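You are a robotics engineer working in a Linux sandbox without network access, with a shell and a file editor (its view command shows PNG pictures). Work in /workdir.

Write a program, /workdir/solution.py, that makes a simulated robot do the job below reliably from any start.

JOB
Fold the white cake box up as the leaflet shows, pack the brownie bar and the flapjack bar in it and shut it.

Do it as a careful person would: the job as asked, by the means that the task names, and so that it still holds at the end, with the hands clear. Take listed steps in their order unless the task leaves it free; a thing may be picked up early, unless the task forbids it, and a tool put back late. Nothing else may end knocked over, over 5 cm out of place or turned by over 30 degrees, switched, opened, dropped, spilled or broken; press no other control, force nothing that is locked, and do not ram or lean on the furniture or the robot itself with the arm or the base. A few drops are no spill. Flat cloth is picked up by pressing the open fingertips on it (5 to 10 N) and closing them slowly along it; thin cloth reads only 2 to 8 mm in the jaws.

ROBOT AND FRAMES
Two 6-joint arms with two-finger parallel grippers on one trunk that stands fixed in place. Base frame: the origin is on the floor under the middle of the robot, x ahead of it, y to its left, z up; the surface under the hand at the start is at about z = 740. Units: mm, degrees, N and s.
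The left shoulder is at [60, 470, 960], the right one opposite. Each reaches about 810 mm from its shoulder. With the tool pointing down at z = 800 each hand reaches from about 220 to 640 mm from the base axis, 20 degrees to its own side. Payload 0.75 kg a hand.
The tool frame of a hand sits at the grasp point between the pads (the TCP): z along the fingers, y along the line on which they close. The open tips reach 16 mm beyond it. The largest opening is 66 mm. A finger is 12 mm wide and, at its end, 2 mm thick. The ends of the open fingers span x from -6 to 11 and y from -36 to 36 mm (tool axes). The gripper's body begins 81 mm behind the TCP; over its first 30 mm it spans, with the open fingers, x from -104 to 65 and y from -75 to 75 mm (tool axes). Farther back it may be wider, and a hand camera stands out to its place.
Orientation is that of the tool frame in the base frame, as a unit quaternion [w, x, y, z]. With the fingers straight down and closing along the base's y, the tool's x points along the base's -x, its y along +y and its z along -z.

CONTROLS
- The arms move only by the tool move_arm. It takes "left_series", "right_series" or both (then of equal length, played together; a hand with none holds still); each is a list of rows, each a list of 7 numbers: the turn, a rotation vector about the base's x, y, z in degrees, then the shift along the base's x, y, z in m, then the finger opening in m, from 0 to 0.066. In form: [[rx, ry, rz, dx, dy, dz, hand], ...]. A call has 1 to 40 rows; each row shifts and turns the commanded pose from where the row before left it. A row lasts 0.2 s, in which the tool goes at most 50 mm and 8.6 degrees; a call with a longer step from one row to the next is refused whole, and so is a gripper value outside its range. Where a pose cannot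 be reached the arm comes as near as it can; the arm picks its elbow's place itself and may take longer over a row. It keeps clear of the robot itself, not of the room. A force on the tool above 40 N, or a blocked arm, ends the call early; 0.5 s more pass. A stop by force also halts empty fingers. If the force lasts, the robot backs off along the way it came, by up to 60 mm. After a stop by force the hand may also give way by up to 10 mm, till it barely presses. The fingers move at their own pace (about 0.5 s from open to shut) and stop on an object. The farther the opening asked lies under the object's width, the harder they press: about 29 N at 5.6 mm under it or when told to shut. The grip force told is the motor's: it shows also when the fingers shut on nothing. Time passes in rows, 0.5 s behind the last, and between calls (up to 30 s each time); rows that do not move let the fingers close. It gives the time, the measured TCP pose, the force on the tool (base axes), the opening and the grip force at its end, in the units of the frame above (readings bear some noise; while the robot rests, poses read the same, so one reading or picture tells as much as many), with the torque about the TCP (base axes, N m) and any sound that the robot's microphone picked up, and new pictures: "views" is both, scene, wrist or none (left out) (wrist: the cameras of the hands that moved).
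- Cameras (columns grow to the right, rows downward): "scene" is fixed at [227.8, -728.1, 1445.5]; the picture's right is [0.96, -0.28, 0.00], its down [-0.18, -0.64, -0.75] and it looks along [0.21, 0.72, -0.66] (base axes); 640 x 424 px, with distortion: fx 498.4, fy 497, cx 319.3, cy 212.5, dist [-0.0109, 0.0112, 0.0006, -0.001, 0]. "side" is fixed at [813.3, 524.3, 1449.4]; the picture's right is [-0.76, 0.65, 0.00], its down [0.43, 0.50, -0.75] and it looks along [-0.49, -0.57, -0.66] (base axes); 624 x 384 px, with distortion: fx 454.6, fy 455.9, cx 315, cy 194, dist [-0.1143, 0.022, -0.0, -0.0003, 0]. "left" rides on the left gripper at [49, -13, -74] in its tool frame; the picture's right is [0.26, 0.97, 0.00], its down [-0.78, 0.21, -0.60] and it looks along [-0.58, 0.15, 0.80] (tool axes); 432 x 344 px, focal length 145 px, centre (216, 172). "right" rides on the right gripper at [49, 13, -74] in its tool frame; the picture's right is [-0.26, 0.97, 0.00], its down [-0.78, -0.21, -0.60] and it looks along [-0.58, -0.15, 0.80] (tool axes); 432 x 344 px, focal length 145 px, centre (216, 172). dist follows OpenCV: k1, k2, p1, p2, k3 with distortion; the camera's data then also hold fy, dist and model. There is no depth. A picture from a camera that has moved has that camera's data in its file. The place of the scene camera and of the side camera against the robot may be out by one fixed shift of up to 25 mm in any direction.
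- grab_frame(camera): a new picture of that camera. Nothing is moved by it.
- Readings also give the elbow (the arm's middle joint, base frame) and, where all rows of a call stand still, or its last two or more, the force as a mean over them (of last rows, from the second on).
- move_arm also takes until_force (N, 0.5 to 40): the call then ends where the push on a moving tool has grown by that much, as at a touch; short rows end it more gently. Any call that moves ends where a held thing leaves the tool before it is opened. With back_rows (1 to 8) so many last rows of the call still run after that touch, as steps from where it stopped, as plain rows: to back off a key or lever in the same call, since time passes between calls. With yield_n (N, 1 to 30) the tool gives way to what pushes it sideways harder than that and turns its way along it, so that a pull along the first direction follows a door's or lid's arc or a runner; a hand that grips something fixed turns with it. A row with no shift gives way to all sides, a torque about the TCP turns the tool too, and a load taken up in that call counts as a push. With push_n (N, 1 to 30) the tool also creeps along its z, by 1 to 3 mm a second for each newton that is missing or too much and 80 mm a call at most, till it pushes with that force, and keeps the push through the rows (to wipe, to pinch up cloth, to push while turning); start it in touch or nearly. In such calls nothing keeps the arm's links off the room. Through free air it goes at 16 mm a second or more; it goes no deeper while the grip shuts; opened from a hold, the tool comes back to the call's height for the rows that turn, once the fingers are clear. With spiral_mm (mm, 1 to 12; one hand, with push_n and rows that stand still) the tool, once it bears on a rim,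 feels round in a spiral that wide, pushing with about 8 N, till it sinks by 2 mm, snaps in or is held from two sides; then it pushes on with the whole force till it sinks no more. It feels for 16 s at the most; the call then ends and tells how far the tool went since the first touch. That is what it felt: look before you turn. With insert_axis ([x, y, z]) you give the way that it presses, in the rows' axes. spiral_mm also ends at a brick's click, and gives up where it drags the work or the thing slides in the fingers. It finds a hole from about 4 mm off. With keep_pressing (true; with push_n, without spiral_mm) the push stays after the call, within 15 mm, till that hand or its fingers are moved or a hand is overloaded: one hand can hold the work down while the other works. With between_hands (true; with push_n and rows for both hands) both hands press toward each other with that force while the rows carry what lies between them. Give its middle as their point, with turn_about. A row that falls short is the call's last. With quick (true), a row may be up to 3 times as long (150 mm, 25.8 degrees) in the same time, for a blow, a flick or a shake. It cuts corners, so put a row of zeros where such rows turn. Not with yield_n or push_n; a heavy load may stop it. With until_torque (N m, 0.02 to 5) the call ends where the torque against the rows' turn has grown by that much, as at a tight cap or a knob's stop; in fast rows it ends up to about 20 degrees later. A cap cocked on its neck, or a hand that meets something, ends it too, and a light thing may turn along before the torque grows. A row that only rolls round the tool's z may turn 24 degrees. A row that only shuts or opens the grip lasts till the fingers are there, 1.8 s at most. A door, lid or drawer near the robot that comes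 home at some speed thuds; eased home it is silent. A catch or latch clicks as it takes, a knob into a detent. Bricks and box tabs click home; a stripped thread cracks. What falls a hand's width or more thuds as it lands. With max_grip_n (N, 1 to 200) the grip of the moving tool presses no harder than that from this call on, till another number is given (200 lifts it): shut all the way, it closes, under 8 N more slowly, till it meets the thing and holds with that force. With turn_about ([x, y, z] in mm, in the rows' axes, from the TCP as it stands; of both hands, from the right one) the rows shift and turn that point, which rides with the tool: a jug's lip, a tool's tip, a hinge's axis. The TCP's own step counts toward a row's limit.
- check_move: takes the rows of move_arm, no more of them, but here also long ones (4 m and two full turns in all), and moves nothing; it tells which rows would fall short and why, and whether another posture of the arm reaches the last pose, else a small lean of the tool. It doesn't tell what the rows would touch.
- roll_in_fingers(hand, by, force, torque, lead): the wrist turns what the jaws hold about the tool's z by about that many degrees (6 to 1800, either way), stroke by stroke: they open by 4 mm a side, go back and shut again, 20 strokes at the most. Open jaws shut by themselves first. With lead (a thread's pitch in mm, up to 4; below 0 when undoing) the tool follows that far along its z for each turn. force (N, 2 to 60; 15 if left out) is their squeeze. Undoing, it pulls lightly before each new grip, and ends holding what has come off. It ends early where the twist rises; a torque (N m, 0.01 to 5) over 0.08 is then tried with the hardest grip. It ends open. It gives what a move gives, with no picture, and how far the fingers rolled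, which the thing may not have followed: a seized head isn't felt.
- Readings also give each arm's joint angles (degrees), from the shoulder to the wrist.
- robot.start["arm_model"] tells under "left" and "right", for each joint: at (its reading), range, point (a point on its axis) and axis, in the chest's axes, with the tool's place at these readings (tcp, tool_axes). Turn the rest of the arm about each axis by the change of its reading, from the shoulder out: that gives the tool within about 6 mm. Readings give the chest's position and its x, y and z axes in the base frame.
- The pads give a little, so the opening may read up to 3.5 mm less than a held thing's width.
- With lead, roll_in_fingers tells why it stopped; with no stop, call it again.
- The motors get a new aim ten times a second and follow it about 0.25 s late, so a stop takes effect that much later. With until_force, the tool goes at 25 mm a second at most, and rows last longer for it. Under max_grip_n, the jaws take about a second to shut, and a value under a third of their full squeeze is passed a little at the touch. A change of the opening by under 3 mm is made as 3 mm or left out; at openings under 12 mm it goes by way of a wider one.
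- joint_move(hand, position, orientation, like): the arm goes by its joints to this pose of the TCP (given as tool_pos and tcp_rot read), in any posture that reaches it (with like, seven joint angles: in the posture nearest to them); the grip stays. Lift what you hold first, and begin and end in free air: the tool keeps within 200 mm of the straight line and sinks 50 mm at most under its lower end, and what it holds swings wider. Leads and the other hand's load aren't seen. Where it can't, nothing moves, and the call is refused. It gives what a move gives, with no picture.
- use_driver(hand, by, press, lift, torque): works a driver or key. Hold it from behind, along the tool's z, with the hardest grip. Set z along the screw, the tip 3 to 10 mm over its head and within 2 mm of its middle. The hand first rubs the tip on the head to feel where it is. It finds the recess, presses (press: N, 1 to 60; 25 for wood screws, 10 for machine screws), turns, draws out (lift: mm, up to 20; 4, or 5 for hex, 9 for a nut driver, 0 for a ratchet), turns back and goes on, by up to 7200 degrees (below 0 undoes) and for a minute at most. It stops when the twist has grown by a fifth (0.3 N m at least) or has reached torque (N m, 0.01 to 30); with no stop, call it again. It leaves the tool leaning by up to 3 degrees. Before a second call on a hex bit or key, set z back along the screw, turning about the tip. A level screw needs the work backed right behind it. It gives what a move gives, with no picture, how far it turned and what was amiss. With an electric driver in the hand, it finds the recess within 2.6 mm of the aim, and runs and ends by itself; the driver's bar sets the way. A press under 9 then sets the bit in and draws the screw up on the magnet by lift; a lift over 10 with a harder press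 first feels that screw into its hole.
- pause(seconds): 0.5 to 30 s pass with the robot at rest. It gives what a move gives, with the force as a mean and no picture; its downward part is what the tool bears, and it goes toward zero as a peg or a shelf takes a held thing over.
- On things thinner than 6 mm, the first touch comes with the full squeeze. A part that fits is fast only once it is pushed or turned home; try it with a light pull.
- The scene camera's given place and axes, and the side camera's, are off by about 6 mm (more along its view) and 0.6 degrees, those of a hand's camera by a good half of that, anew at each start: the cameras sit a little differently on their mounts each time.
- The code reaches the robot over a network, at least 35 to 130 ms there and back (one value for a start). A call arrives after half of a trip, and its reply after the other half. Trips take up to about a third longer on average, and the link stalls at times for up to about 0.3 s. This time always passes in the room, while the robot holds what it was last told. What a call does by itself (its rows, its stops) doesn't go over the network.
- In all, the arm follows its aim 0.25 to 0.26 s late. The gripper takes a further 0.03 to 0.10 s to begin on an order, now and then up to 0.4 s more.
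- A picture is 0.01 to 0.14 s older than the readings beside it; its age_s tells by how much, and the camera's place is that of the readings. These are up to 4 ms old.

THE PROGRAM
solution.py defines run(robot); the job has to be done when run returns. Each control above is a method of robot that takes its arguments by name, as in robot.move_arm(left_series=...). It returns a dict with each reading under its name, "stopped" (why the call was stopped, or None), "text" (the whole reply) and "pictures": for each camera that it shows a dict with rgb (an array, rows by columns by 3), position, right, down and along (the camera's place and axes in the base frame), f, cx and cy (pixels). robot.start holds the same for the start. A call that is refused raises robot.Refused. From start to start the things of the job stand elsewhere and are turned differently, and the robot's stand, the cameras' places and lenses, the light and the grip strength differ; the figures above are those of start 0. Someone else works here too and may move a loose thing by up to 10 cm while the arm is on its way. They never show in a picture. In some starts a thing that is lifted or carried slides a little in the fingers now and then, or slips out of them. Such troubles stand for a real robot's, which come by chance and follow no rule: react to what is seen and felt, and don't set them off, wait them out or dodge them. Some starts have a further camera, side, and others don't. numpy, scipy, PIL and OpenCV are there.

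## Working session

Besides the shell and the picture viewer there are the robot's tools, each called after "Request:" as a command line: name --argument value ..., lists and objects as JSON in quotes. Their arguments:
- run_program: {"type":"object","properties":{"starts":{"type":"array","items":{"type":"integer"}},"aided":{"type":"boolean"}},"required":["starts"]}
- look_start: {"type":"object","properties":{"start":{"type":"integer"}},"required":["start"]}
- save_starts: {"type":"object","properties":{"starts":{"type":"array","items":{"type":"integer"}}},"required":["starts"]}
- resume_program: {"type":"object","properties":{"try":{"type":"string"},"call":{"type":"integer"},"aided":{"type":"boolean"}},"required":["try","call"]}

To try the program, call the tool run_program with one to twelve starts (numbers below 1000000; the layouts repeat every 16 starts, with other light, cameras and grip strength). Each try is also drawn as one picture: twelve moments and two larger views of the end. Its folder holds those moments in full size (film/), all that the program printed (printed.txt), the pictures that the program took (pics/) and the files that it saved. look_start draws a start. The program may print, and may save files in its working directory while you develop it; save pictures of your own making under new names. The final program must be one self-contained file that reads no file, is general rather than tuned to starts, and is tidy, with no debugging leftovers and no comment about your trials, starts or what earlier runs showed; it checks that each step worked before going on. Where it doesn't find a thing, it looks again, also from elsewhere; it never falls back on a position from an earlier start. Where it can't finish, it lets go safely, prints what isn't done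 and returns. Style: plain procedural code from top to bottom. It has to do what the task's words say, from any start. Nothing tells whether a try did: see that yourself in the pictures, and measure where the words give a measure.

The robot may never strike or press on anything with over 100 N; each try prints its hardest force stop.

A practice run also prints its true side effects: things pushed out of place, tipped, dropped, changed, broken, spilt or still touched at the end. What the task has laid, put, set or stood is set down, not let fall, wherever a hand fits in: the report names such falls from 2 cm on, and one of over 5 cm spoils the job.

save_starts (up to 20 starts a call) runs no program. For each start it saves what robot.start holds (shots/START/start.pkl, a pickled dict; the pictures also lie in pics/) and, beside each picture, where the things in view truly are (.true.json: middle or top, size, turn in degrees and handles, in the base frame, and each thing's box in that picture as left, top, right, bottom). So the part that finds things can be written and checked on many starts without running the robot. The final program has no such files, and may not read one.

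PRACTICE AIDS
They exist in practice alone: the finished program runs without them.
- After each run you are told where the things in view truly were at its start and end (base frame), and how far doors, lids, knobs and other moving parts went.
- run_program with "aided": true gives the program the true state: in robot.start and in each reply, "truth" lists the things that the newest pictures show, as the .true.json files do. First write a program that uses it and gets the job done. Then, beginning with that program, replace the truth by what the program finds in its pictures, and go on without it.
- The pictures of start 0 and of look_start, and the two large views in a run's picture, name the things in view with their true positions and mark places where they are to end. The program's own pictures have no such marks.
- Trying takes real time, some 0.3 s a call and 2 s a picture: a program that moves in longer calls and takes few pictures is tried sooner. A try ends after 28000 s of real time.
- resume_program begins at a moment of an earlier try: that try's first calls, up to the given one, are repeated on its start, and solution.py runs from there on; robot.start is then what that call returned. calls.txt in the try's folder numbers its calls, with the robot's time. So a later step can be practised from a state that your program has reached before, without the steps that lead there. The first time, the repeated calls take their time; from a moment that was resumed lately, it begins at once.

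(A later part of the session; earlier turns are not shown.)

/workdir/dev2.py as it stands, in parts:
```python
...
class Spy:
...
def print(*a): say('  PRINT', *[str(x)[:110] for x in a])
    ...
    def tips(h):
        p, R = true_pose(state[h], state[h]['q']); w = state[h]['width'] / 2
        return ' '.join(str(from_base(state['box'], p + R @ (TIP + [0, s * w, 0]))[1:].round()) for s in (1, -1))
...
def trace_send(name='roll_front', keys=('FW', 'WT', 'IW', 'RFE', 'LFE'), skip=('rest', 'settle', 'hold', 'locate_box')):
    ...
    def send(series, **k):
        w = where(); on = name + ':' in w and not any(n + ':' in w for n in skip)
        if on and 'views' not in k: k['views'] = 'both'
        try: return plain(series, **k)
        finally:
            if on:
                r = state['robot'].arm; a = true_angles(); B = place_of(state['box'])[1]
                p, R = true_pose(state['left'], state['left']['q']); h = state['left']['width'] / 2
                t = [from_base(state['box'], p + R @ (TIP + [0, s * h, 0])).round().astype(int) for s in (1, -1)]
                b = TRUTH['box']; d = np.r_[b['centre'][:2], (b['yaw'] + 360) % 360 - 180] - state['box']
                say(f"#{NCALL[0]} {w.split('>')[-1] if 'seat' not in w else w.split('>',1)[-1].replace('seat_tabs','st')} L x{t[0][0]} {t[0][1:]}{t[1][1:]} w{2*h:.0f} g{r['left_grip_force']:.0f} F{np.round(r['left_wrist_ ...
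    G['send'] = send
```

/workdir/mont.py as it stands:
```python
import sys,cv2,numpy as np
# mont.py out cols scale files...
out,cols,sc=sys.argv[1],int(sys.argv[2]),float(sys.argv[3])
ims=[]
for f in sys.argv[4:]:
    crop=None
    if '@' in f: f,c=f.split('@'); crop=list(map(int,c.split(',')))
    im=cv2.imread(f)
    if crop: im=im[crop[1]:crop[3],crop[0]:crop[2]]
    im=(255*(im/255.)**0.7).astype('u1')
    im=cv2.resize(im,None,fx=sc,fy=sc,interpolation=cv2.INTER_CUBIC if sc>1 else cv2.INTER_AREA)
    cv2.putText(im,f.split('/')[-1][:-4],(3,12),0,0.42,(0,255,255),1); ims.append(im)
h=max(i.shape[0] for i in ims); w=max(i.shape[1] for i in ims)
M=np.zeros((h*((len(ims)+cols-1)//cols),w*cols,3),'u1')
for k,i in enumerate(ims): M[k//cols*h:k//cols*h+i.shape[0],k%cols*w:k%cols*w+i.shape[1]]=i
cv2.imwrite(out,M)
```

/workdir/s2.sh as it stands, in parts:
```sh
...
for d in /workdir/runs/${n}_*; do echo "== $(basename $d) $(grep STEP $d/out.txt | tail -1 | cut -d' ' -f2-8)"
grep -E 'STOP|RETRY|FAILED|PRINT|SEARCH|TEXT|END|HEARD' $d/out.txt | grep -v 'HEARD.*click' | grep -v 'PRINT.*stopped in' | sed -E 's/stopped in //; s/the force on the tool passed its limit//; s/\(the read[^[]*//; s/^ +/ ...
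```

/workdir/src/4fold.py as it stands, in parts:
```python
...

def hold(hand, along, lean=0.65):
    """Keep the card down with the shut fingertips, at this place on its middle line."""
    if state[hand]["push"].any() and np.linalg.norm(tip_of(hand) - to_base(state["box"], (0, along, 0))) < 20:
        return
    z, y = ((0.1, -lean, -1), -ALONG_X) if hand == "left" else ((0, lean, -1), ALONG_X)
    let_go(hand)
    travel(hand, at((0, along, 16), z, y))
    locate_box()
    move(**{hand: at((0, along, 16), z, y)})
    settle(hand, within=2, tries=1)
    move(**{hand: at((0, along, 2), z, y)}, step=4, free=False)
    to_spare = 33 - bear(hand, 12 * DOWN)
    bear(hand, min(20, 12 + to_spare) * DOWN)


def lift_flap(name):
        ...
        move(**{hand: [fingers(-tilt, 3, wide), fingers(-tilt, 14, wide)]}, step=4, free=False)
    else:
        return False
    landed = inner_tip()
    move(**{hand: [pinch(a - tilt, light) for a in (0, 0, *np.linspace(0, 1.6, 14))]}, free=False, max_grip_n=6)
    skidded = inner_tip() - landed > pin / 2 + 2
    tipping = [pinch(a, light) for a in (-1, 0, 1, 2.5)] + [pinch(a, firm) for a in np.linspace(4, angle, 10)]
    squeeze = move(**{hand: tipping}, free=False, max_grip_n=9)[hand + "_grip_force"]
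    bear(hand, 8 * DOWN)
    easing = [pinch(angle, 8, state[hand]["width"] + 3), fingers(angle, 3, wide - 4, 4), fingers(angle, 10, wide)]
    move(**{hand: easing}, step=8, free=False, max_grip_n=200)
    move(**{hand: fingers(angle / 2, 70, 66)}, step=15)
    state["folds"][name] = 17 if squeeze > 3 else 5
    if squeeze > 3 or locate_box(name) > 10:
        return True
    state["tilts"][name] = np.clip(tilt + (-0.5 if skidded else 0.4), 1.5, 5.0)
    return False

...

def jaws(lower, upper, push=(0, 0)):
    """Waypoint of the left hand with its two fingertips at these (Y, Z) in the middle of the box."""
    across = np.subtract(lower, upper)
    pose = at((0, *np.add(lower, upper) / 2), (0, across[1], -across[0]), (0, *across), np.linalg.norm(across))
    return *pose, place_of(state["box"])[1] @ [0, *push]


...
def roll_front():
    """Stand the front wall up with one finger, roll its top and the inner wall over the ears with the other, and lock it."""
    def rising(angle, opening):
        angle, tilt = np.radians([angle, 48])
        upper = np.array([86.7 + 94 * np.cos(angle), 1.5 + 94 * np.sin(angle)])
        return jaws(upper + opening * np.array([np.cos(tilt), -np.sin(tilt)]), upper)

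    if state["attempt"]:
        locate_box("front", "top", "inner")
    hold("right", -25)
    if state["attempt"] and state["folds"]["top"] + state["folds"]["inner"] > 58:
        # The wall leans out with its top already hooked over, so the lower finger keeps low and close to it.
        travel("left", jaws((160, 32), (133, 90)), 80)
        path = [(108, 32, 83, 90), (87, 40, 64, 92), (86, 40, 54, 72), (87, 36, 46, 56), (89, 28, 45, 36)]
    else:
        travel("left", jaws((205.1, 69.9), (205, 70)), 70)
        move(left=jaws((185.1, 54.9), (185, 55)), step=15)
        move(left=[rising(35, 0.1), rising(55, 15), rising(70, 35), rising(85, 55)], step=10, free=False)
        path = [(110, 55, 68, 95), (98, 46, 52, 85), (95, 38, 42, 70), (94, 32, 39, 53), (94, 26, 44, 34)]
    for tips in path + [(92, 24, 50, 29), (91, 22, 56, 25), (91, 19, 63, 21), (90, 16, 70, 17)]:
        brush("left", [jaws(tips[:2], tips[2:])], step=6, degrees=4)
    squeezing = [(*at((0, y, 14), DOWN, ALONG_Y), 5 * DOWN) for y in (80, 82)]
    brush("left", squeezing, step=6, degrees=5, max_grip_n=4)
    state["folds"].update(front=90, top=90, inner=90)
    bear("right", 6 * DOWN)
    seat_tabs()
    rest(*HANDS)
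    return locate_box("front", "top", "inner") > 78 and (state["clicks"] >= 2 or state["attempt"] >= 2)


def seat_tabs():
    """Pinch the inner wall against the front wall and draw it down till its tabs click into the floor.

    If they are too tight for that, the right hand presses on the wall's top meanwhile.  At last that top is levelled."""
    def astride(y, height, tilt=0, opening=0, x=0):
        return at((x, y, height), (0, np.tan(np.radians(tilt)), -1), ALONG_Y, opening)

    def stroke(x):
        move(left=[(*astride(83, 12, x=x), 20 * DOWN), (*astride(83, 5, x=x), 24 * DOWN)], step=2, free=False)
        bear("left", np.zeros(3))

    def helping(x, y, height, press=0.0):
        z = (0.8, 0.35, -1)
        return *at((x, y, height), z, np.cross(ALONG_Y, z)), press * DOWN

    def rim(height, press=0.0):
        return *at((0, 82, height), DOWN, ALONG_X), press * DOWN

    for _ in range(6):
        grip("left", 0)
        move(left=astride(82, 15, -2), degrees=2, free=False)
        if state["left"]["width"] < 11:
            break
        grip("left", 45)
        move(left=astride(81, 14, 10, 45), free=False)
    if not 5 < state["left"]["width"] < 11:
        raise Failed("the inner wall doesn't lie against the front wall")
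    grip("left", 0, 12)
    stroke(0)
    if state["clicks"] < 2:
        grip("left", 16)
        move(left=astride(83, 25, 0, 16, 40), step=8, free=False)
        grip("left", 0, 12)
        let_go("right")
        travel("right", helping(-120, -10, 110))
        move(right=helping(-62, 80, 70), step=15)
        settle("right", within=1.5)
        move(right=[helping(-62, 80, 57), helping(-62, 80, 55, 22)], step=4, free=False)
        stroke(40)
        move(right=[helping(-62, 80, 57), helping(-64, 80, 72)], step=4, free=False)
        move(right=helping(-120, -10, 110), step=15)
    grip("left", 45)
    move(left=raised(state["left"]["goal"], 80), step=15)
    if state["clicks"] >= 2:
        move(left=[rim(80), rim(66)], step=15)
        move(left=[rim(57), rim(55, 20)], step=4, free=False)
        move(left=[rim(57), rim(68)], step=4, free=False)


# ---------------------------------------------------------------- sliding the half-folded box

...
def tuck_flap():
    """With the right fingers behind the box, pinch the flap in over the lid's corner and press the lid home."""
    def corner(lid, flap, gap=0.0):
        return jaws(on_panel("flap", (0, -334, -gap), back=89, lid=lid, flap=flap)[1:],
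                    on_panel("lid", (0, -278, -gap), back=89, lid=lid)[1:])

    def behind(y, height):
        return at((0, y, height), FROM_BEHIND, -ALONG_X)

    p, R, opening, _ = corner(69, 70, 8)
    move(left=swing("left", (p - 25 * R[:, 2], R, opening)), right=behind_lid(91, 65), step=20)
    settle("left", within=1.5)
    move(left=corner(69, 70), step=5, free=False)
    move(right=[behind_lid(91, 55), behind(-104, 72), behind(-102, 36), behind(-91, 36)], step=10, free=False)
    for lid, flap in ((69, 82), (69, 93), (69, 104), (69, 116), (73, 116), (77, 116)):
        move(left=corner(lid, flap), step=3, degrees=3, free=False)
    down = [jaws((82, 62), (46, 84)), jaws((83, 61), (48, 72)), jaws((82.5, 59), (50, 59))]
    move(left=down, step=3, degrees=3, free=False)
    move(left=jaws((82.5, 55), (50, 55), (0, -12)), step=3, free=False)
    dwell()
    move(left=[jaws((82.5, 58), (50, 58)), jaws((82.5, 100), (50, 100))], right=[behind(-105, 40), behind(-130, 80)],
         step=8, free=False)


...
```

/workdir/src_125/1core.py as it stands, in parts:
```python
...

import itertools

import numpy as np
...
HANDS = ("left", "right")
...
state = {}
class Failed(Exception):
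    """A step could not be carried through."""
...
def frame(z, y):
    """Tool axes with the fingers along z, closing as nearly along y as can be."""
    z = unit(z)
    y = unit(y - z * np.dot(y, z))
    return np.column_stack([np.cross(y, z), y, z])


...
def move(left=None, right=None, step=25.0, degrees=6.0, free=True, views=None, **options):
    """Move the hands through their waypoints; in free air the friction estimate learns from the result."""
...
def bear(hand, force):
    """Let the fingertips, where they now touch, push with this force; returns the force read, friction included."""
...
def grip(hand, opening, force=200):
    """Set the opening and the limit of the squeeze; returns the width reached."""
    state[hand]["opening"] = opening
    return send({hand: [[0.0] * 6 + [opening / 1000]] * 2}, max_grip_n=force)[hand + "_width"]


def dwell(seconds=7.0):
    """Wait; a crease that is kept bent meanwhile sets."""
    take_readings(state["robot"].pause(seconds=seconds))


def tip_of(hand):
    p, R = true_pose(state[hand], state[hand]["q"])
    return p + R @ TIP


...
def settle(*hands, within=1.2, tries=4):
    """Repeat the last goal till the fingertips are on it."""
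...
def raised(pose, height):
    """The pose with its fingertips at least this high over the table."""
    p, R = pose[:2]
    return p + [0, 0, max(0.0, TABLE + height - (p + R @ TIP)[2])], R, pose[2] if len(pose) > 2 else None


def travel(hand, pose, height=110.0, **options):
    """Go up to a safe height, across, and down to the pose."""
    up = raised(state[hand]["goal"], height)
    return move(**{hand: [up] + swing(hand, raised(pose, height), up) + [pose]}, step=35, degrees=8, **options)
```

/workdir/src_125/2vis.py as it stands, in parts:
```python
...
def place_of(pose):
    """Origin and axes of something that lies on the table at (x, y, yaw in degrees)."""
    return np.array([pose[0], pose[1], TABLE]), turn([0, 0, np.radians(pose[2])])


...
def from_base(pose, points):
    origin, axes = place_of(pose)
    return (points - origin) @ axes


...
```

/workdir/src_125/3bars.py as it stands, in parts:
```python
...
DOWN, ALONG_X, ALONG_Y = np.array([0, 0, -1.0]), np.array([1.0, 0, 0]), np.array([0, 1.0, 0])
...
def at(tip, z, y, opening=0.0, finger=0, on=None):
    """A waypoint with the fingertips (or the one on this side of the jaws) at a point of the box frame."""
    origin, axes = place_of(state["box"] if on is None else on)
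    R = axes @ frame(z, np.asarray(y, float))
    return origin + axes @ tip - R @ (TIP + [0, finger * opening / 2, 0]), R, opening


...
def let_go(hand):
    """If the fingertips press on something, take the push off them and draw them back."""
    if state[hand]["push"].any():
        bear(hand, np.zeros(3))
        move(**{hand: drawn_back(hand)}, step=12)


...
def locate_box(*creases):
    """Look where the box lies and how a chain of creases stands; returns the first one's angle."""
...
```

Request:
resume_program --try "127_start155" --call 996 --aided true

```text
start 155: the program ran to its end; ended at 1882 s after 4 calls; force stops 0; side effects: cake box roll is still touched; cake box back is still touched; cake box lid is still touched; picture: runs/131_start155/film.png
truly, at the start (base frame, mm): white cake box middle [358.0, -59.0, 741.0], turned 158.0 degrees; brownie bar middle [312.0, 265.0, 749.0], turned 131.0 degrees; white cake box inside top [358.0, -61.0, 743.0], turned 158.0 degrees; flapjack bar middle [596.0, 224.0, 749.0], turned 161.0 degrees; white cake box right side middle [258.0, -18.0, 741.0], turned to -0.0 degrees (shut 90.0, open 0.0); white cake box right back ear middle [216.0, -122.0, 741.0], turned to 0.0 degrees (shut 90.0, open 0.0); white cake box right front ear middle [301.0, 86.0, 741.0], turned to -0.0 degrees (shut 90.0, open 0.0); white cake box back wall middle [315.0, -164.0, 741.0], turned to -0.0 degrees (shut 90.0, open 0.0); white cake box front wall middle [402.0, 45.0, 741.0], turned to -0.0 degrees (shut 90.0, open 0.0); white cake box wall top middle [413.0, 73.0, 741.0], turned to -0.0 degrees (shut 90.0, open 0.0); white cake box left side middle [459.0, -101.0, 741.0], turned to -0.0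 degrees (shut 90.0, open 0.0); white cake box inner wall middle [424.0, 100.0, 741.0], turned to -0.0 degrees (shut 90.0, open 0.0); white cake box left back ear middle [416.0, -205.0, 741.0], turned to 0.0 degrees (shut 90.0, open 0.0); white cake box left front ear middle [501.0, 3.0, 741.0], turned to -0.0 degrees (shut 90.0, open 0.0); white cake box right lid wing middle [183.0, -230.0, 741.0], turned to 0.0 degrees (shut 90.0, open 0.0); white cake box lid middle [274.0, -264.0, 741.0], turned to -0.0 degrees (shut 90.0, open 0.0)
truly, at the end (base frame, mm): white cake box middle [393.0, 116.0, 742.0], turned 179.0 degrees; white cake box inside top [393.0, 115.0, 743.0], turned 179.0 degrees; white cake box back wall middle [392.0, 29.0, 768.0], turned to 87.8 degrees (shut 90.0, open 0.0); white cake box wall top middle [393.0, 200.0, 795.0], turned to 77.7 degrees (shut 90.0, open 0.0); white cake box lid flap middle [393.0, 192.0, 772.0], turned to 87.5 degrees (shut 90.0, open 0.0); white cake box inner wall middle [393.0, 196.0, 770.0], turned to 101.4 degrees (shut 90.0, open 0.0); white cake box front wall middle [393.0, 203.0, 768.0], turned to 89.6 degrees (shut 90.0, open 0.0); white cake box lid middle [393.0, 109.0, 794.0], turned to 92.3 degrees (shut 90.0, open 0.0); white cake box right lid wing middle [318.0, 113.0, 774.0], turned to 95.8 degrees (shut 90.0, open 0.0); white cake box left lid wing middle [467.0, 112.0, 774.0], turned to 96.4 degrees (shut 90.0, open 0.0); white cake box right side middle [312.0, 117.0, 768.0], turned to 91.2 degrees (shut 90.0, open 0.0); white cake box left side middle [474.0, 116.0, 768.0], turned to 91.1 degrees (shut 90.0, open 0.0); leaflet middle [727.0, -238.0, 873.0], turned -108.0 degrees
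truly, parts that move: white cake box right side turns from 90 (shut) to 0 (open) degrees: -0 at the start, -0 to 91.2 on the way, 91.2 at the end; white cake box right back ear turns from 90 (shut) to 0 (open) degrees: 0 at the start, 0 to 0 on the way, 0 at the end; white cake box right front ear turns from 90 (shut) to 0 (open) degrees: -0 at the start, -0 to -0 on the way, -0 at the end; white cake box back wall turns from 90 (shut) to 0 (open) degrees: -0 at the start, -0 to 88.5 on the way, 87.8 at the end; white cake box front wall turns from 90 (shut) to 0 (open) degrees: -0 at the start, -0 to 89.6 on the way, 89.6 at the end; white cake box wall top turns from 90 (shut) to 0 (open) degrees: -0 at the start, -0 to 80.4 on the way, 77.7 at the end; white cake box left side turns from 90 (shut) to 0 (open) degrees: -0 at the start, -0 to 91.1 on the way, 91.1 at the end; white cake box inner wall turns from 90 (shut) to 0 (open) degrees: -0 at the start, -0 to 101.4 on the way, 101.4 at the end
```

```bash
cd /workdir; cat runs/131_start155/out.txt | cut -c1-420 | head -3; python3 mont.py v/a.png 3 1.0 $(ls runs/131_start155/pics/*.png | sort -V | tail -3)
```

```text
{'left_tool_pos': [393.3, 179.9, 810.9], 'left_wrist_force': [6.1, -3.4, 18.6], 'left_mean force': [5.44, -3.66, 18.88], 'left_width': 31.4, 'left_grip_force': 0.0, 'right_tool_pos': [382.6, 18.4, 783.7], 'right_wrist_force': [-2.1, -2.7, 3.0], 'right_mean force': [-2.05, -2.71, 2.83], 'right_width': 0.0, 'right_grip_force': 18.8}
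scene [('box', None, [393.0, 116.0, 742.0]), ('BW', 87.8, [392.0, 29.0, 768.0]), ('WT', 77.7, [393.0, 200.0, 795.0]), ('LF', 87.5, [393.0, 192.0, 772.0]), ('IW', 101.4, [393.0, 196.0, 770.0]), ('FW', 89.6, [393.0, 203.0, 768.0]), ('LID', 92.3, [393.0, 109.0, 794.0])]
left [('box', None, [393.0, 116.0, 742.0]), ('BW', 87.8, [392.0, 29.0, 768.0]), ('WT', 77.7, [393.0, 200.0, 795.0]), ('LF', 87.5, [393.0, 192.0, 772.0]), ('IW', 101.4, [393.0, 196.0, 770.0]), ('FW', 89.6, [393.0, 203.0, 768.0]), ('LID', 92.3, [393.0, 109.0, 794.0])]
```

```bash
cd /workdir; for d in runs/1{07,18,20,27}_*; do echo $(basename $d) $(grep -oE " (RS|LS) [-0-9]+/[-0-9]+" $d/out.txt | awk '{split($2,a,"/"); if (a[2]>40) printf "%s %s  ", $1, $2}') $(grep -oE "ear [A-Z]+ [-0-9]+/[-0-9]+" $d/out.txt | cut -d' ' -f2- | tr '\n' ' '); done
```

```text
107_start119 RS 92/94 LS 90/90 LBE 95/94 RBE 90/93 LFE 85/87 RFE 85/88
107_start120 RS 92/93 LS 95/94 LBE 95/94 RBE 90/93 LFE 100/99 RFE 85/89
107_start121 RS 97/91 LS 94/94 LBE 95/95 RBE 90/94 LFE 90/90 RFE 85/88
107_start122 RS 94/92 LS 96/94 LBE 95/95 RBE 90/93 LFE 85/88 RFE 85/88
107_start123 RS 94/93 LS 96/92 LBE 95/95 RBE 90/94 LFE 90/91 RFE 85/88
107_start124 RS 93/92 LS 90/94 LBE 95/96 RBE 95/94 LFE 90/89 RFE 85/89
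107_start125 RS 96/94 LS 92/93 LBE 95/95 RBE 90/93 LFE 90/89 RFE 85/88
107_start126 RS 89/89 LS 93/94 LBE 95/95 RBE 95/93 LFE 85/89 RFE 85/87
118_start127 RS 91/93 LS 90/94 LBE 95/96 RBE 90/92 LFE 90/89 RFE 85/87
118_start128 RS 91/93 LS 93/94 LBE 95/94 RBE 90/93 LFE 95/97 RFE 85/89
118_start129 RS 94/92 LS 93/93 LBE 95/96 RBE 90/93 LFE 90/90 RFE 85/88
118_start130 RS 97/92 LS 93/94 LBE 90/94 RBE 90/94 LFE 90/89 RFE 85/87
118_start131 RS 93/93 LS 95/94 LBE 90/94 RBE 90/94 LFE 90/89 RFE 85/87
118_start132 RS 94/90 LS 89/89 LBE 90/92 RBE 90/93 LFE 85/87 RFE 85/89
118_start133 RS 90/93 LS 93/94 LBE 95/94 RBE 95/94 LFE 0/73 LFE 85/89 RFE 85/87
118_start134 RS 88/95 LS 94/93 LBE 90/93 RBE 95/96 LFE 85/87 RFE 85/88
120_start135 RS 92/94 LS 94/94 LBE 90/93 RBE 90/93 LFE 90/89 RFE 85/87
120_start136 RS 91/93 LS 92/93 LBE 95/95 RBE 90/93 LFE 85/86 RFE 90/90
120_start137 RS 93/91 LS 90/91 LBE 95/94 RBE 90/92 LFE 90/90 RFE 85/89
120_start138 RS 96/94 LS 94/94 LBE 95/95 RBE 90/94 LFE 85/89 RFE 70/61
120_start139 RS 93/93 LS 91/94 LBE 95/95 RBE 90/94 LFE 100/101 RFE 85/88
120_start140 RS 88/93 LS 92/93 LBE 95/94 RBE 95/93 LFE 90/89 RFE 90/88
120_start143 RS 93/92 LS 102/88 LBE 85/92 RBE 90/94 LFE 85/89 RFE 85/89
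120_start150 RS 92/92 LS 88/93 LBE 95/95 RBE 90/93 LFE 85/86 RFE 90/90
127_start151 RS 89/93 LS 92/92 LBE 95/94 RBE 90/93 LFE 85/88 RFE 85/88
127_start152 RS 89/92 LS 92/92 LBE 90/94 RBE 95/94 LFE 85/88 RFE 85/88
127_start153 RS 93/93 LS 91/91 LBE 90/93 RBE 90/93 LFE 85/88 RFE 85/85
127_start154 RS 94/92 LS 90/90 LBE 95/94 RBE 90/93 LFE 85/88 RFE 90/90
127_start155 RS 93/92 LS 102/91 LBE 90/94 RBE 90/94 LFE 85/92 RFE 85/88
127_start156 RS 96/91 LS 92/91 LBE 95/95 RBE 90/94 LFE 90/89 RFE 85/90
127_start157 RS 91/94 LS 92/92 LBE 90/94 RBE 90/93 LFE 85/87 RFE 85/90
127_start158 RS 92/92 LS 90/90 LBE 90/93 RBE 90/93 LFE 85/87 RFE 85/89
127_start159 RS 93/94 LS 93/93 LBE 90/92 RBE 90/93 LFE 85/89 RFE 85/88
127_start160 RS 90/88 LS 88/88 LBE 95/94 RBE 90/93 LFE 90/90 RFE 85/88
127_start161 RS 92/94 LS 92/92 LBE 90/94 RBE 90/94 LFE 90/89 RFE 85/87
127_start162 RS 89/93 LS 92/91 LBE 90/92 RBE 90/93 LFE 85/87 RFE 85/88
```

```bash
cd /workdir; python3 - <<'E'
p='/workdir/src/4fold.py'
s=open(p).read()
def rep(a,b):
    global s
    assert s.count(a)==1, a
    s=s.replace(a,b)
rep('''    bear(hand, 8 * DOWN)
    easing =''','''    with contextlib.suppress(Slipped):
        bear(hand, 8 * DOWN)
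    easing =''')
rep('''def jaws(lower, upper, push=(0, 0)):
    """Waypoint of the left hand with its two fingertips at these (Y, Z) in the middle of the box."""
    across = np.subtract(lower, upper)
    pose = at((0, *np.add(lower, upper) / 2), (0, across[1], -across[0]), (0, *across), np.linalg.norm(across))
    return *pose, place_of(state["box"])[1] @ [0, *push]
''','''ROLLING_X = 40      # the left hand rolls the wall off its middle, which leaves the right hand room on its top


def jaws(lower, upper, x=0, press=0):
    """Waypoint of the left hand with its two fingertips at these (Y, Z) of the box frame."""
    across = np.subtract(lower, upper)
    pose = at((x, *np.add(lower, upper) / 2), (0, across[1], -across[0]), (0, *across), np.linalg.norm(across))
    return *pose, press * DOWN
''')
rep('''jaws((82.5, 55), (50, 55), (0, -12))''','''jaws((82.5, 55), (50, 55), press=12)''')
rep('''-np.sin(tilt)]), upper)''','''-np.sin(tilt)]), upper, ROLLING_X)''')
rep('''jaws((160, 32), (133, 90))''','''jaws((160, 32), (133, 90), ROLLING_X)''')
rep('''jaws((205.1, 69.9), (205, 70))''','''jaws((205.1, 69.9), (205, 70), ROLLING_X)''')
rep('''jaws((185.1, 54.9), (185, 55))''','''jaws((185.1, 54.9), (185, 55), ROLLING_X)''')
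rep('''[jaws(tips[:2], tips[2:])]''','''[jaws(tips[:2], tips[2:], ROLLING_X)]''')
rep('''at((0, y, 14), DOWN, ALONG_Y)''','''at((ROLLING_X, y, 14), DOWN, ALONG_Y)''')
rep('''    return locate_box("front", "top", "inner") > 78 and (state["clicks"] >= 2 or state["attempt"] >= 2)
''','''    rolled = locate_box("front", "top", "inner") > 78 and state["folds"]["top"] + state["folds"]["inner"] > 130
    return rolled and (state["clicks"] >= 2 or state["attempt"] >= 4)
''')
a=s.index('def seat_tabs'); b=s.index('# ---------------------------------------------------------------- sliding the half')
s=s[:a]+'''def seat_tabs():
    """Pinch the inner wall against the front wall and draw it down, so that its tabs click into the floor.

    For a second stroke the right hand presses on the wall's top, and keeps the tabs home till the creases have set."""
    def astride(y, height, tilt=0, opening=0):
        return at((ROLLING_X, y, height), (0, np.tan(np.radians(tilt)), -1), ALONG_Y, opening)

    def stroke():
        grip("left", 0, 12)
        move(left=[(*astride(83, 12), 20 * DOWN), (*astride(83, 5), 24 * DOWN)], step=2, free=False)
        bear("left", np.zeros(3))

    def helping(x, y, height, press=0.0):
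        z = (0.8, 0.35, -1)
        return *at((x, y, height), z, np.cross(ALONG_Y, z)), press * DOWN

    for _ in range(6):
        grip("left", 0)
        move(left=astride(82, 15, -2), degrees=2, free=False)
        if state["left"]["width"] < 11:
            break
        grip("left", 45)
        move(left=astride(81, 14, 10, 45), free=False)
    if not 5 < state["left"]["width"] < 11:
        raise Failed("the inner wall doesn't lie against the front wall")
    bear("right", 6 * DOWN)
    stroke()
    grip("left", 16)
    move(left=astride(83, 25, 0, 16), step=8, free=False)
    grip("left", 0)
    let_go("right")
    travel("right", helping(-120, -10, 110))
    rim = from_base(state["box"], tip_of("left"))[1] - 3.5
    move(right=helping(-62, rim, 70), step=15)
    settle("right", within=1.5)
    move(right=[helping(-62, rim, 57), helping(-62, rim, 55, 20)], step=4, free=False)
    press_hard("right", 22, 32)
    stroke()
    dwell()
    grip("left", 45)
    move(left=raised(state["left"]["goal"], 80), step=15)
    let_go("right")
    move(right=helping(-120, -10, 110), step=15)


'''+s[b:]
rep('''    bear("right", 6 * DOWN)
    seat_tabs()''','''    seat_tabs()''')
rep('''    to_spare = 33 - bear(hand, 12 * DOWN)
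    bear(hand, min(20, 12 + to_spare) * DOWN)
''','''    press_hard(hand, 12, 20)
''')
rep('''def hold(hand, along, lean=0.65):''','''def press_hard(hand, least, most):
    """Press down as hard, between these forces, as keeps the reading well under the arm's force stop."""
    to_spare = 34 - bear(hand, least * DOWN)
    bear(hand, min(most, least + to_spare) * DOWN)


def hold(hand, along, lean=0.65):''')
open(p,'w').write(s)
p='/workdir/src/1core.py'
s=open(p).read()
rep('import itertools\n','import contextlib\nimport itertools\n')
open(p,'w').write(s)
E
grep -n "def drawn_back" -A10 src/3bars.py
./b2.sh 'def run(robot):
    G["ATTEMPTS"] = 3; trace_send(); any_resume(robot, ["127_start%d" % s for s in (152,155,156,159,160)], 16, 17)'
```

```text
35:def drawn_back(hand):
36-    """Waypoints that draw the fingers back the way they point."""
37-    p, R = state[hand]["goal"]
38-    return [(p + [0, 0, 8], R, None), (p + [0, 0, 30] - 60 * R[:, 2], R, None)]
39-
40-
41-def let_go(hand):
42-    """If the fingertips press on something, take the push off them and draw them back."""
43-    if state[hand]["push"].any():
44-        bear(hand, np.zeros(3))
45-        move(**{hand: drawn_back(hand)}, step=12)
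```

Request:
resume_program --try "127_start159" --call 290 --aided true

```text
start 159: the program ran to its end; ended at 701 s after 45 calls; force stops 0; side effects: none; picture: runs/132_start159/film.png
truly, at the start (base frame, mm): white cake box middle [448.0, -91.0, 741.0], turned -178.0 degrees; brownie bar middle [321.0, 173.0, 749.0], turned -9.0 degrees; white cake box inside top [448.0, -93.0, 743.0], turned -178.0 degrees; flapjack bar middle [585.0, 151.0, 749.0], turned -30.0 degrees; white cake box right side middle [340.0, -95.0, 741.0], turned to -0.0 degrees (shut 90.0, open 0.0); white cake box right back ear middle [344.0, -208.0, 741.0], turned to 0.0 degrees (shut 90.0, open 0.0); white cake box right front ear middle [336.0, 17.0, 741.0], turned to -0.0 degrees (shut 90.0, open 0.0); white cake box inner wall middle [442.0, 81.0, 741.0], turned to -0.0 degrees (shut 90.0, open 0.0); white cake box back wall middle [452.0, -205.0, 741.0], turned to -0.0 degrees (shut 90.0, open 0.0); white cake box wall top middle [443.0, 52.0, 741.0], turned to -0.0 degrees (shut 90.0, open 0.0); white cake box front wall middle [444.0, 22.0, 741.0], turned to -0.0 degrees (shut 90.0, open 0.0); white cake box right lid wing middle [359.0, -319.0, 741.0], turned to 0.0 degrees (shut 90.0, open 0.0); white cake box lid middle [456.0, -313.0, 741.0], turned to 0.0 degrees (shut 90.0, open 0.0); white cake box left side middle [556.0, -88.0, 741.0], turned to -0.0 degrees (shut 90.0, open 0.0); white cake box left back ear middle [560.0, -200.0, 741.0], turned to 0.0 degrees (shut 90.0, open 0.0); white cake box left front ear middle [552.0, 25.0, 741.0], turned to -0.0 degrees (shut 90.0, open 0.0)
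truly, at the end (base frame, mm): white cake box middle [388.0, -24.0, 742.0], turned 179.0 degrees; brownie bar middle [443.0, 311.0, 749.0], turned 90.0 degrees; white cake box inside top [388.0, -26.0, 743.0], turned 179.0 degrees; flapjack bar middle [534.0, 385.0, 749.0], turned 89.0 degrees; white cake box lid flap middle [383.0, -349.0, 742.0], turned to 0.0 degrees (shut 90.0, open 0.0); white cake box lid middle [385.0, -246.0, 741.0], turned to 0.0 degrees (shut 90.0, open 0.0); white cake box right lid wing middle [287.0, -248.0, 742.0], turned to 0.2 degrees (shut 90.0, open 0.0); white cake box left lid wing middle [482.0, -251.0, 742.0], turned to 0.0 degrees (shut 90.0, open 0.0); white cake box back wall middle [387.0, -138.0, 742.0], turned to -0.0 degrees (shut 90.0, open 0.0); white cake box right back ear middle [335.0, -109.0, 768.0], turned to 86.5 degrees (shut 90.0, open 0.0); white cake box left back ear middle [439.0, -111.0, 767.0], turned to 84.8 degrees (shut 90.0, open 0.0); white cake box wall top middle [390.0, 59.0, 795.0], turned to 84.3 degrees (shut 90.0, open 0.0); white cake box right front ear middle [338.0, 60.0, 768.0], turned to 89.6 degrees (shut 90.0, open 0.0); white cake box front wall middle [390.0, 62.0, 768.0], turned to 89.5 degrees (shut 90.0, open 0.0); white cake box inner wall middle [390.0, 55.0, 769.0], turned to 94.9 degrees (shut 90.0, open 0.0); white cake box left front ear middle [441.0, 58.0, 767.0], turned to 89.6 degrees (shut 90.0, open 0.0)
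truly, parts that move: white cake box right side turns from 90 (shut) to 0 (open) degrees: -0 at the start, -0 to 91 on the way, 90.9 at the end; white cake box right back ear turns from 90 (shut) to 0 (open) degrees: 0 at the start, 0 to 86.7 on the way, 86.5 at the end; white cake box right front ear turns from 90 (shut) to 0 (open) degrees: -0 at the start, -0 to 90.1 on the way, 89.6 at the end; white cake box inner wall turns from 90 (shut) to 0 (open) degrees: -0 at the start, -0 to 129.5 on the way, 94.9 at the end; white cake box back wall turns from 90 (shut) to 0 (open) degrees: -0 at the start, -0.7 to 0.8 on the way, -0 at the end; white cake box wall top turns from 90 (shut) to 0 (open) degrees: -0 at the start, -0 to 84.3 on the way, 84.3 at the end; white cake box front wall turns from 90 (shut) to 0 (open) degrees: -0 at the start, -0 to 90.6 on the way, 89.5 at the end; white cake box right lid wing turns from 90 (shut) to 0 (open) degrees: 0 at the start, 0 to 0.2 on the way, 0.2 at the end
```

```bash
cd /workdir; cat runs/132_start159/out.txt | sed -E 's/stopped in //; s/; the commanded.*//' | grep -v " grip seat" | cut -c1-170
```

```text
CP 127_start159 618.50
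#291 travel:336 L x39 [205 70][205 70] w0 g17 F[-11  3  4] R[3 -25  6] F[1 0 25] 44/1/20/88/89 d -3 -4 -1 
#292 roll_front:1214 L x40 [186 53][186 53] w0 g17 F[-10  4  5] R[3 -25  6] F[1 0 24] 44/1/20/88/89 d -3 -4 -1 
#293 roll_front:1215 L x40 [133 55][97 95] w55 g0 F[-9 7 4] R[3 -25  6] F[1 0 24] 75/3/23/89/89 d -3 -4 -1 
#294 brush:258 L x41 [112 55][70 95] w58 g0 F[-10  9  5] R[3 -25  6] F[1 0 24] 90/4/24/90/90 d -3 -4 -1 
#295 brush:258 L x42 [101 47][55 86] w60 g0 F[-10 10  6] R[3 -25  6] F[1 -1 24] 90/12/38/90/90 d -3 -4 -1 
#296 brush:258 L x43 [97 42][45 73] w60 g0 F[-11 12  5] R[3 -25  6] F[0 1 24] 90/22/50/90/90 d -3 -4 -1 
#297 brush:258 L x43 [94 37][40 58] w58 g0 F[-10 11  6] R[3 -25  6] F[1 -1 24] 90/36/57/90/90 d -3 -4 -1 
#298 brush:258 L x42 [93 31][43 39] w51 g0 F[-13 13  4] R[3 -25  6] F[0 0 24] 90/37/81/90/90 d -3 -4 -1 
#299 brush:258 L x41 [90 29][49 34] w42 g0 F[-13 14  4] R[3 -25  6] F[1 -1 24] 88/37/92/90/90 d -3 -4 -1 
#300 brush:258 L x41 [89 27][55 30] w34 g1 F[-12 14  5] R[3 -25  6] F[2 0 24] 89/37/102/90/90 d -3 -4 -1 
#301 brush:258 L x41 [90 23][61 26] w29 g1 F[-1 1 6] R[3 -25  6] F[1 0 24] 88/34/115/90/90 d -3 -4 -1 
#302 brush:258 L x41 [88 20][69 21] w19 g1 F[-2 2 6] R[3 -26  6] F[1 -1 25] 90/34/128/90/90 d -3 -4 -1 
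#303 brush:258 L x41 [88 19][71 19] w17 g3 F[8 -11 -5] R[2 -25  6] F[1 0 24] 90/36/130/90/90 d -3 -4 -1 
#304 st:1245>grip:279 L x40 [87 18][76 19] w11 g16 F[11 -12 -3] R[2 -25  6] F[2 1 24] 91/47/127/90/90 d -3 -4 -1 
#305 st:1246 L x40 [88 18][77 19] w10 g13 F[16 -17 -5] R[2 -25  6] F[1 0 24] 91/52/124/90/90 d -3 -4 -1 
#306 st:1253>bear:271 L x40 [87 18][79 18] w9 g19 F[13 -13 -6] R[2 -25  6] F[5 4 11] 91/56/123/90/90 d -3 -4 -1 
#307 st:1254>stroke:1236>grip:279 L x40 [88 18][79 18] w9 g13 F[14 -16 -6] R[2 -25  6] F[6 5 11] 90/58/121/90/90 d -3 -4 -1 
  #307 grip stroke:1236 8.70 12.90
#308 st:1254>stroke:1237 L x36 [89 2][80 2] w9 g12 F[-11 11 24] R[2 -25  6] F[3 5 9] 90/59/120/90/90 d -4 -3 0 
#309 st:1254>stroke:1238>bear:271 L x36 [89 4][80 4] w9 g12 F[-15 16  0] R[2 -25  6] F[1 2 13] 90/60/120/90/90 d -4 -3 0 
#310 st:1255>grip:279 L x35 [91 4][75 4] w16 g1 F[0 0 0] R[2 -25  6] F[2 4 10] 90/54/120/90/90 d -4 -3 0 
#311 st:1256 L x36 [90 25][74 25] w16 g1 F[8 -10 -9] R[2 -25  6] F[3 4 10] 90/48/120/90/90 d -4 -3 0 
#312 st:1257>grip:279 L x37 [88 25][79 25] w9 g21 F[8 -10 -2] R[2 -26  6] F[3 3 10] 91/55/123/90/90 d -4 -4 0 
#313 st:1258>let_go:747>bear:271 L x37 [88 25][80 25] w8 g21 F[9 -10 -1] R[2 -26  6] F[1 2 -1] 90/58/121/90/90 d -4 -4 0 
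#314 st:1258>let_go:748 L x37 [88 26][80 26] w8 g21 F[8 -10 -1] R[0 -63 83] F[11 9 -7] 90/59/121/90/90 d -3 -4 0 
#315 st:1259>travel:336 L x38 [88 28][80 28] w8 g21 F[8 -8 -5] R[-120  -6 113] F[4 15 -7] 90/59/121/90/90 d -2 -4 0 
#316 st:1261 L x38 [88 29][80 29] w8 g21 F[7 -8 -5] R[-60 83 75] F[-4 -18  3] 90/59/120/90/90 d -2 -4 0 
#318 st:1263 L x39 [89 29][81 29] w8 g21 F[6 -6 -5] R[-61 83 60] F[0 8 25] 90/60/120/90/90 d 0 -3 -1 tilt2
#319 st:1264>press_hard:1018>bear:271 L x39 [89 29][81 29] w8 g21 F[5 -6 -5] R[-61 83 60] F[4 18 26] 90/60/119/90/90 d -1 -3 -1 tilt2
#320 st:1264>press_hard:1019>bear:271 L x39 [89 30][81 30] w8 g21 F[5 -5 -6] R[-61 83 60] F[4 11 28] 90/61/119/90/90 d -1 -2 -1 tilt2
#321 st:1265>stroke:1236>grip:279 L x39 [89 30][81 30] w9 g13 F[-4 4 -6] R[-61 82 59] F[2 9 26] 90/63/117/90/90 d -1 -2 -1 tilt2
  #321 grip stroke:1236 8.60 13.20
#322 st:1265>stroke:1237 L x37 [90 2][81 2] w9 g12 F[3 -3 27] R[-60 82 58] F[4 4 25] 90/70/110/90/90 d -1 -2 0 
#323 st:1265>stroke:1238>bear:271 L x36 [90 3][81 3] w9 g12 F[-13 12 -5] R[-61 82 58] F[2 4 29] 90/70/110/90/90 d -1 -2 0 
#325 st:1267>grip:279 L x35 [107  3][63 3] w45 g0 F[0 -2 -1] R[-61 81 58] F[4 4 24] 90/72/107/90/90 d -2 -2 0 
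  HEARD 326 click, click roll_front:1222>seat_tabs:1268
#326 st:1268 L x34 [109 80][64 80] w45 g0 F[0 0 -7] R[-61 81 57] F[3 3 24] 90/83/97/90/90 d -2 -3 0 
#327 st:1269>let_go:747>bear:271 L x35 [108 81][63 81] w45 g0 F[1 -1 -7] R[-61 82 57] F[-3 -14  0] 90/84/95/90/90 d -2 -2 0 
#328 st:1269>let_go:748 L x35 [108 83][64 82] w45 g0 F[0 0 -7] R[-97 67 133] F[5 17 -6] 90/84/95/90/90 d -2 -2 0 
#329 st:1270 L x35 [108 83][63 83] w45 g0 F[1 0 -6] R[-120  -9 110] F[5 14 -5] 90/84/95/90/90 d -2 -2 0 
  #333 located [392.1 -20.8  -0.7] dbox [-4.1 -3.2 -0.3] bare 0.001 FW 85/90 WT 85/84 IW 89/95 | RS=91 LS=91 RFE=90 LFE=90 RBE=86 LBE=85 FW=90 WT=84 IW=95
STEP 17 roll_front ok call 334 t=699 cpu=2 peak 32 r roll_front:1222>seat_tabs:1264>press_hard:1018>bear:271 | 
END RS=91 LS=91 RFE=90 LFE=90 RBE=86 LBE=85 FW=90 WT=84 IW=95 BW=-0 LID=0 RW=0 LW=0 LF=0 [ 49. 336.   9.] [139. 411.   9.]
```

```bash
cd /workdir; python3 - <<'E'
p='/workdir/src/4fold.py'
s=open(p).read()
a=s.index('def seat_tabs'); b=s.index('# ---------------------------------------------------------------- sliding the half')
s=s[:a]+'''def pinch_wall():
    """Squeeze the inner wall flat against the front wall, and draw it down till its tabs stand in their slots."""
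    def astride(y, height, tilt=0, opening=0):
        return at((ROLLING_X, y, height), (0, np.tan(np.radians(tilt)), -1), ALONG_Y, opening)

    for _ in range(6):
        grip("left", 0)
        move(left=astride(82, 15, -2), degrees=2, free=False)
        if state["left"]["width"] < 11:
            break
        grip("left", 45)
        move(left=astride(81, 14, 10, 45), free=False)
    if not 5 < state["left"]["width"] < 11:
        raise Failed("the inner wall doesn't lie against the front wall")
    bear("right", 6 * DOWN)
    grip("left", 0, 12)
    move(left=[(*astride(83, 12), 20 * DOWN), (*astride(83, 5), 24 * DOWN)], step=2, free=False)
    bear("left", np.zeros(3))


def seat_tabs():
    """Press the pinched wall's tabs home, first with the right hand, then with both, till the creases have set."""
    def rim(hand, height, press=0.0):
        x, z = (-62, (0.8, 0.35, -1)) if hand == "right" else (ROLLING_X, (0, 0.18, -1))
        return *at((x, wall - 3, height), z, np.cross(z, ALONG_Y) * (1 if hand == "left" else -1)), press * DOWN

    def press(hand):
        move(**{hand: rim(hand, 70)}, step=15)
        settle(hand, within=1.5)
        move(**{hand: [rim(hand, 57), rim(hand, 55, 20)]}, step=4, free=False)
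        press_hard(hand, 20, 27)

    p, R, *_ = rim_side = None
'''+s[b:]
s=s.replace("    p, R, *_ = rim_side = None\n",'''    let_go("right")
    wall = from_base(state["box"], tip_of("left"))[1]
    aside = at((-120, -10, 110), (0.8, 0.35, -1), np.cross(ALONG_Y, (0.8, 0.35, -1)))
    travel("right", aside)
    press("right")
    grip("left", 20)
    move(left=raised(state["left"]["goal"], 80), step=15)
    move(left=rim("left", 80))
    press("left")
    dwell()
    for hand in HANDS:
        let_go(hand)
    move(right=aside, step=15)


''')
s=s.replace('''    state["folds"].update(front=90, top=90, inner=90)
    seat_tabs()''','''    state["folds"].update(front=90, top=90, inner=90)
    pinch_wall()
    seat_tabs()''')
open(p,'w').write(s)
E
grep -n "^ALONG_X\|^DOWN\|^ALONG" src/*.py; python3 -c "
import numpy as np
print(np.cross((0,0.18,-1),(0,1,0)), -np.cross((0.8,0.35,-1),(0,1,0)), np.cross((0,1,0),(0.8,0.35,-1)))"
sed -i "s/w.split('>')\[-1\] if 'seat' not in w else w.split('>',1)\[-1\].replace('seat_tabs','st')/w.split('>')[-1] if 'seat' not in w and 'pinch' not in w else w.split('>',1)[-1].replace('seat_tabs','st').replace('pinch_wall','pw')/" dev2.py
./b2.sh 'def run(robot):
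    G["ATTEMPTS"] = 3; trace_send(); any_resume(robot, ["127_start%d" % s for s in (152,155,156,159,160)], 16, 17)'
```

```text
src/3bars.py:5:DOWN, ALONG_X, ALONG_Y = np.array([0, 0, -1.0]), np.array([1.0, 0, 0]), np.array([0, 1.0, 0])
[ 1. -0.  0.] [-1.   0.  -0.8] [-1.   0.  -0.8]
```

Request:
resume_program --try "127_start159" --call 290 --aided true

```text
start 159: the program ran to its end; ended at 931 s after 177 calls; force stops 1, the hardest at 40 N; side effects: none; picture: runs/133_start159/film.png
truly, at the start (base frame, mm): white cake box middle [448.0, -91.0, 741.0], turned -178.0 degrees; brownie bar middle [321.0, 173.0, 749.0], turned -9.0 degrees; white cake box inside top [448.0, -93.0, 743.0], turned -178.0 degrees; flapjack bar middle [585.0, 151.0, 749.0], turned -30.0 degrees; white cake box right side middle [340.0, -95.0, 741.0], turned to -0.0 degrees (shut 90.0, open 0.0); white cake box right back ear middle [344.0, -208.0, 741.0], turned to 0.0 degrees (shut 90.0, open 0.0); white cake box right front ear middle [336.0, 17.0, 741.0], turned to -0.0 degrees (shut 90.0, open 0.0); white cake box inner wall middle [442.0, 81.0, 741.0], turned to -0.0 degrees (shut 90.0, open 0.0); white cake box back wall middle [452.0, -205.0, 741.0], turned to -0.0 degrees (shut 90.0, open 0.0); white cake box wall top middle [443.0, 52.0, 741.0], turned to -0.0 degrees (shut 90.0, open 0.0); white cake box front wall middle [444.0, 22.0, 741.0], turned to -0.0 degrees (shut 90.0, open 0.0); white cake box right lid wing middle [359.0, -319.0, 741.0], turned to 0.0 degrees (shut 90.0, open 0.0); white cake box lid middle [456.0, -313.0, 741.0], turned to 0.0 degrees (shut 90.0, open 0.0); white cake box left side middle [556.0, -88.0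, 741.0], turned to -0.0 degrees (shut 90.0, open 0.0); white cake box left back ear middle [560.0, -200.0, 741.0], turned to 0.0 degrees (shut 90.0, open 0.0); white cake box left front ear middle [552.0, 25.0, 741.0], turned to -0.0 degrees (shut 90.0, open 0.0)
truly, at the end (base frame, mm): white cake box middle [395.0, -14.0, 742.0], turned 179.0 degrees; brownie bar middle [443.0, 311.0, 749.0], turned 90.0 degrees; white cake box inside top [395.0, -16.0, 743.0], turned 179.0 degrees; flapjack bar middle [534.0, 385.0, 749.0], turned 89.0 degrees; white cake box lid flap middle [388.0, -339.0, 742.0], turned to 0.0 degrees (shut 90.0, open 0.0); white cake box right lid wing middle [292.0, -236.0, 742.0], turned to 0.4 degrees (shut 90.0, open 0.0); white cake box lid middle [390.0, -235.0, 742.0], turned to -0.0 degrees (shut 90.0, open 0.0); white cake box left lid wing middle [487.0, -241.0, 742.0], turned to 0.0 degrees (shut 90.0, open 0.0); white cake box back wall middle [392.0, -127.0, 742.0], turned to 0.0 degrees (shut 90.0, open 0.0); white cake box right back ear middle [341.0, -99.0, 767.0], turned to 84.7 degrees (shut 90.0, open 0.0); white cake box wall top middle [397.0, 69.0, 794.0], turned to 92.9 degrees (shut 90.0, open 0.0); white cake box right front ear middle [345.0, 70.0, 767.0], turned to 89.6 degrees (shut 90.0, open 0.0); white cake box left back ear middle [445.0, -101.0, 767.0], turned to 85.3 degrees (shut 90.0, open 0.0); white cake box front wall middle [397.0, 73.0, 768.0], turned to 89.5 degrees (shut 90.0, open 0.0); white cake box inner wall middle [397.0, 66.0, 768.0], turned to 86.3 degrees (shut 90.0, open 0.0); white cake box left front ear middle [449.0, 68.0, 767.0], turned to 89.6 degrees (shut 90.0, open 0.0)
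truly, parts that move: white cake box right side turns from 90 (shut) to 0 (open) degrees: -0 at the start, -0 to 91.2 on the way, 91.2 at the end; white cake box right back ear turns from 90 (shut) to 0 (open) degrees: 0 at the start, 0 to 86.7 on the way, 84.7 at the end; white cake box right front ear turns from 90 (shut) to 0 (open) degrees: -0 at the start, -0 to 90.2 on the way, 89.6 at the end; white cake box inner wall turns from 90 (shut) to 0 (open) degrees: -0 at the start, -0 to 130.8 on the way, 86.3 at the end; white cake box back wall turns from 90 (shut) to 0 (open) degrees: -0 at the start, -0.8 to 1.4 on the way, 0 at the end; white cake box wall top turns from 90 (shut) to 0 (open) degrees: -0 at the start, -0 to 94.2 on the way, 92.9 at the end; white cake box front wall turns from 90 (shut) to 0 (open) degrees: -0 at the start, -0 to 90.6 on the way, 89.5 at the end; white cake box right lid wing turns from 90 (shut) to 0 (open) degrees: 0 at the start, 0 to 0.4 on the way, 0.4 at the end
```

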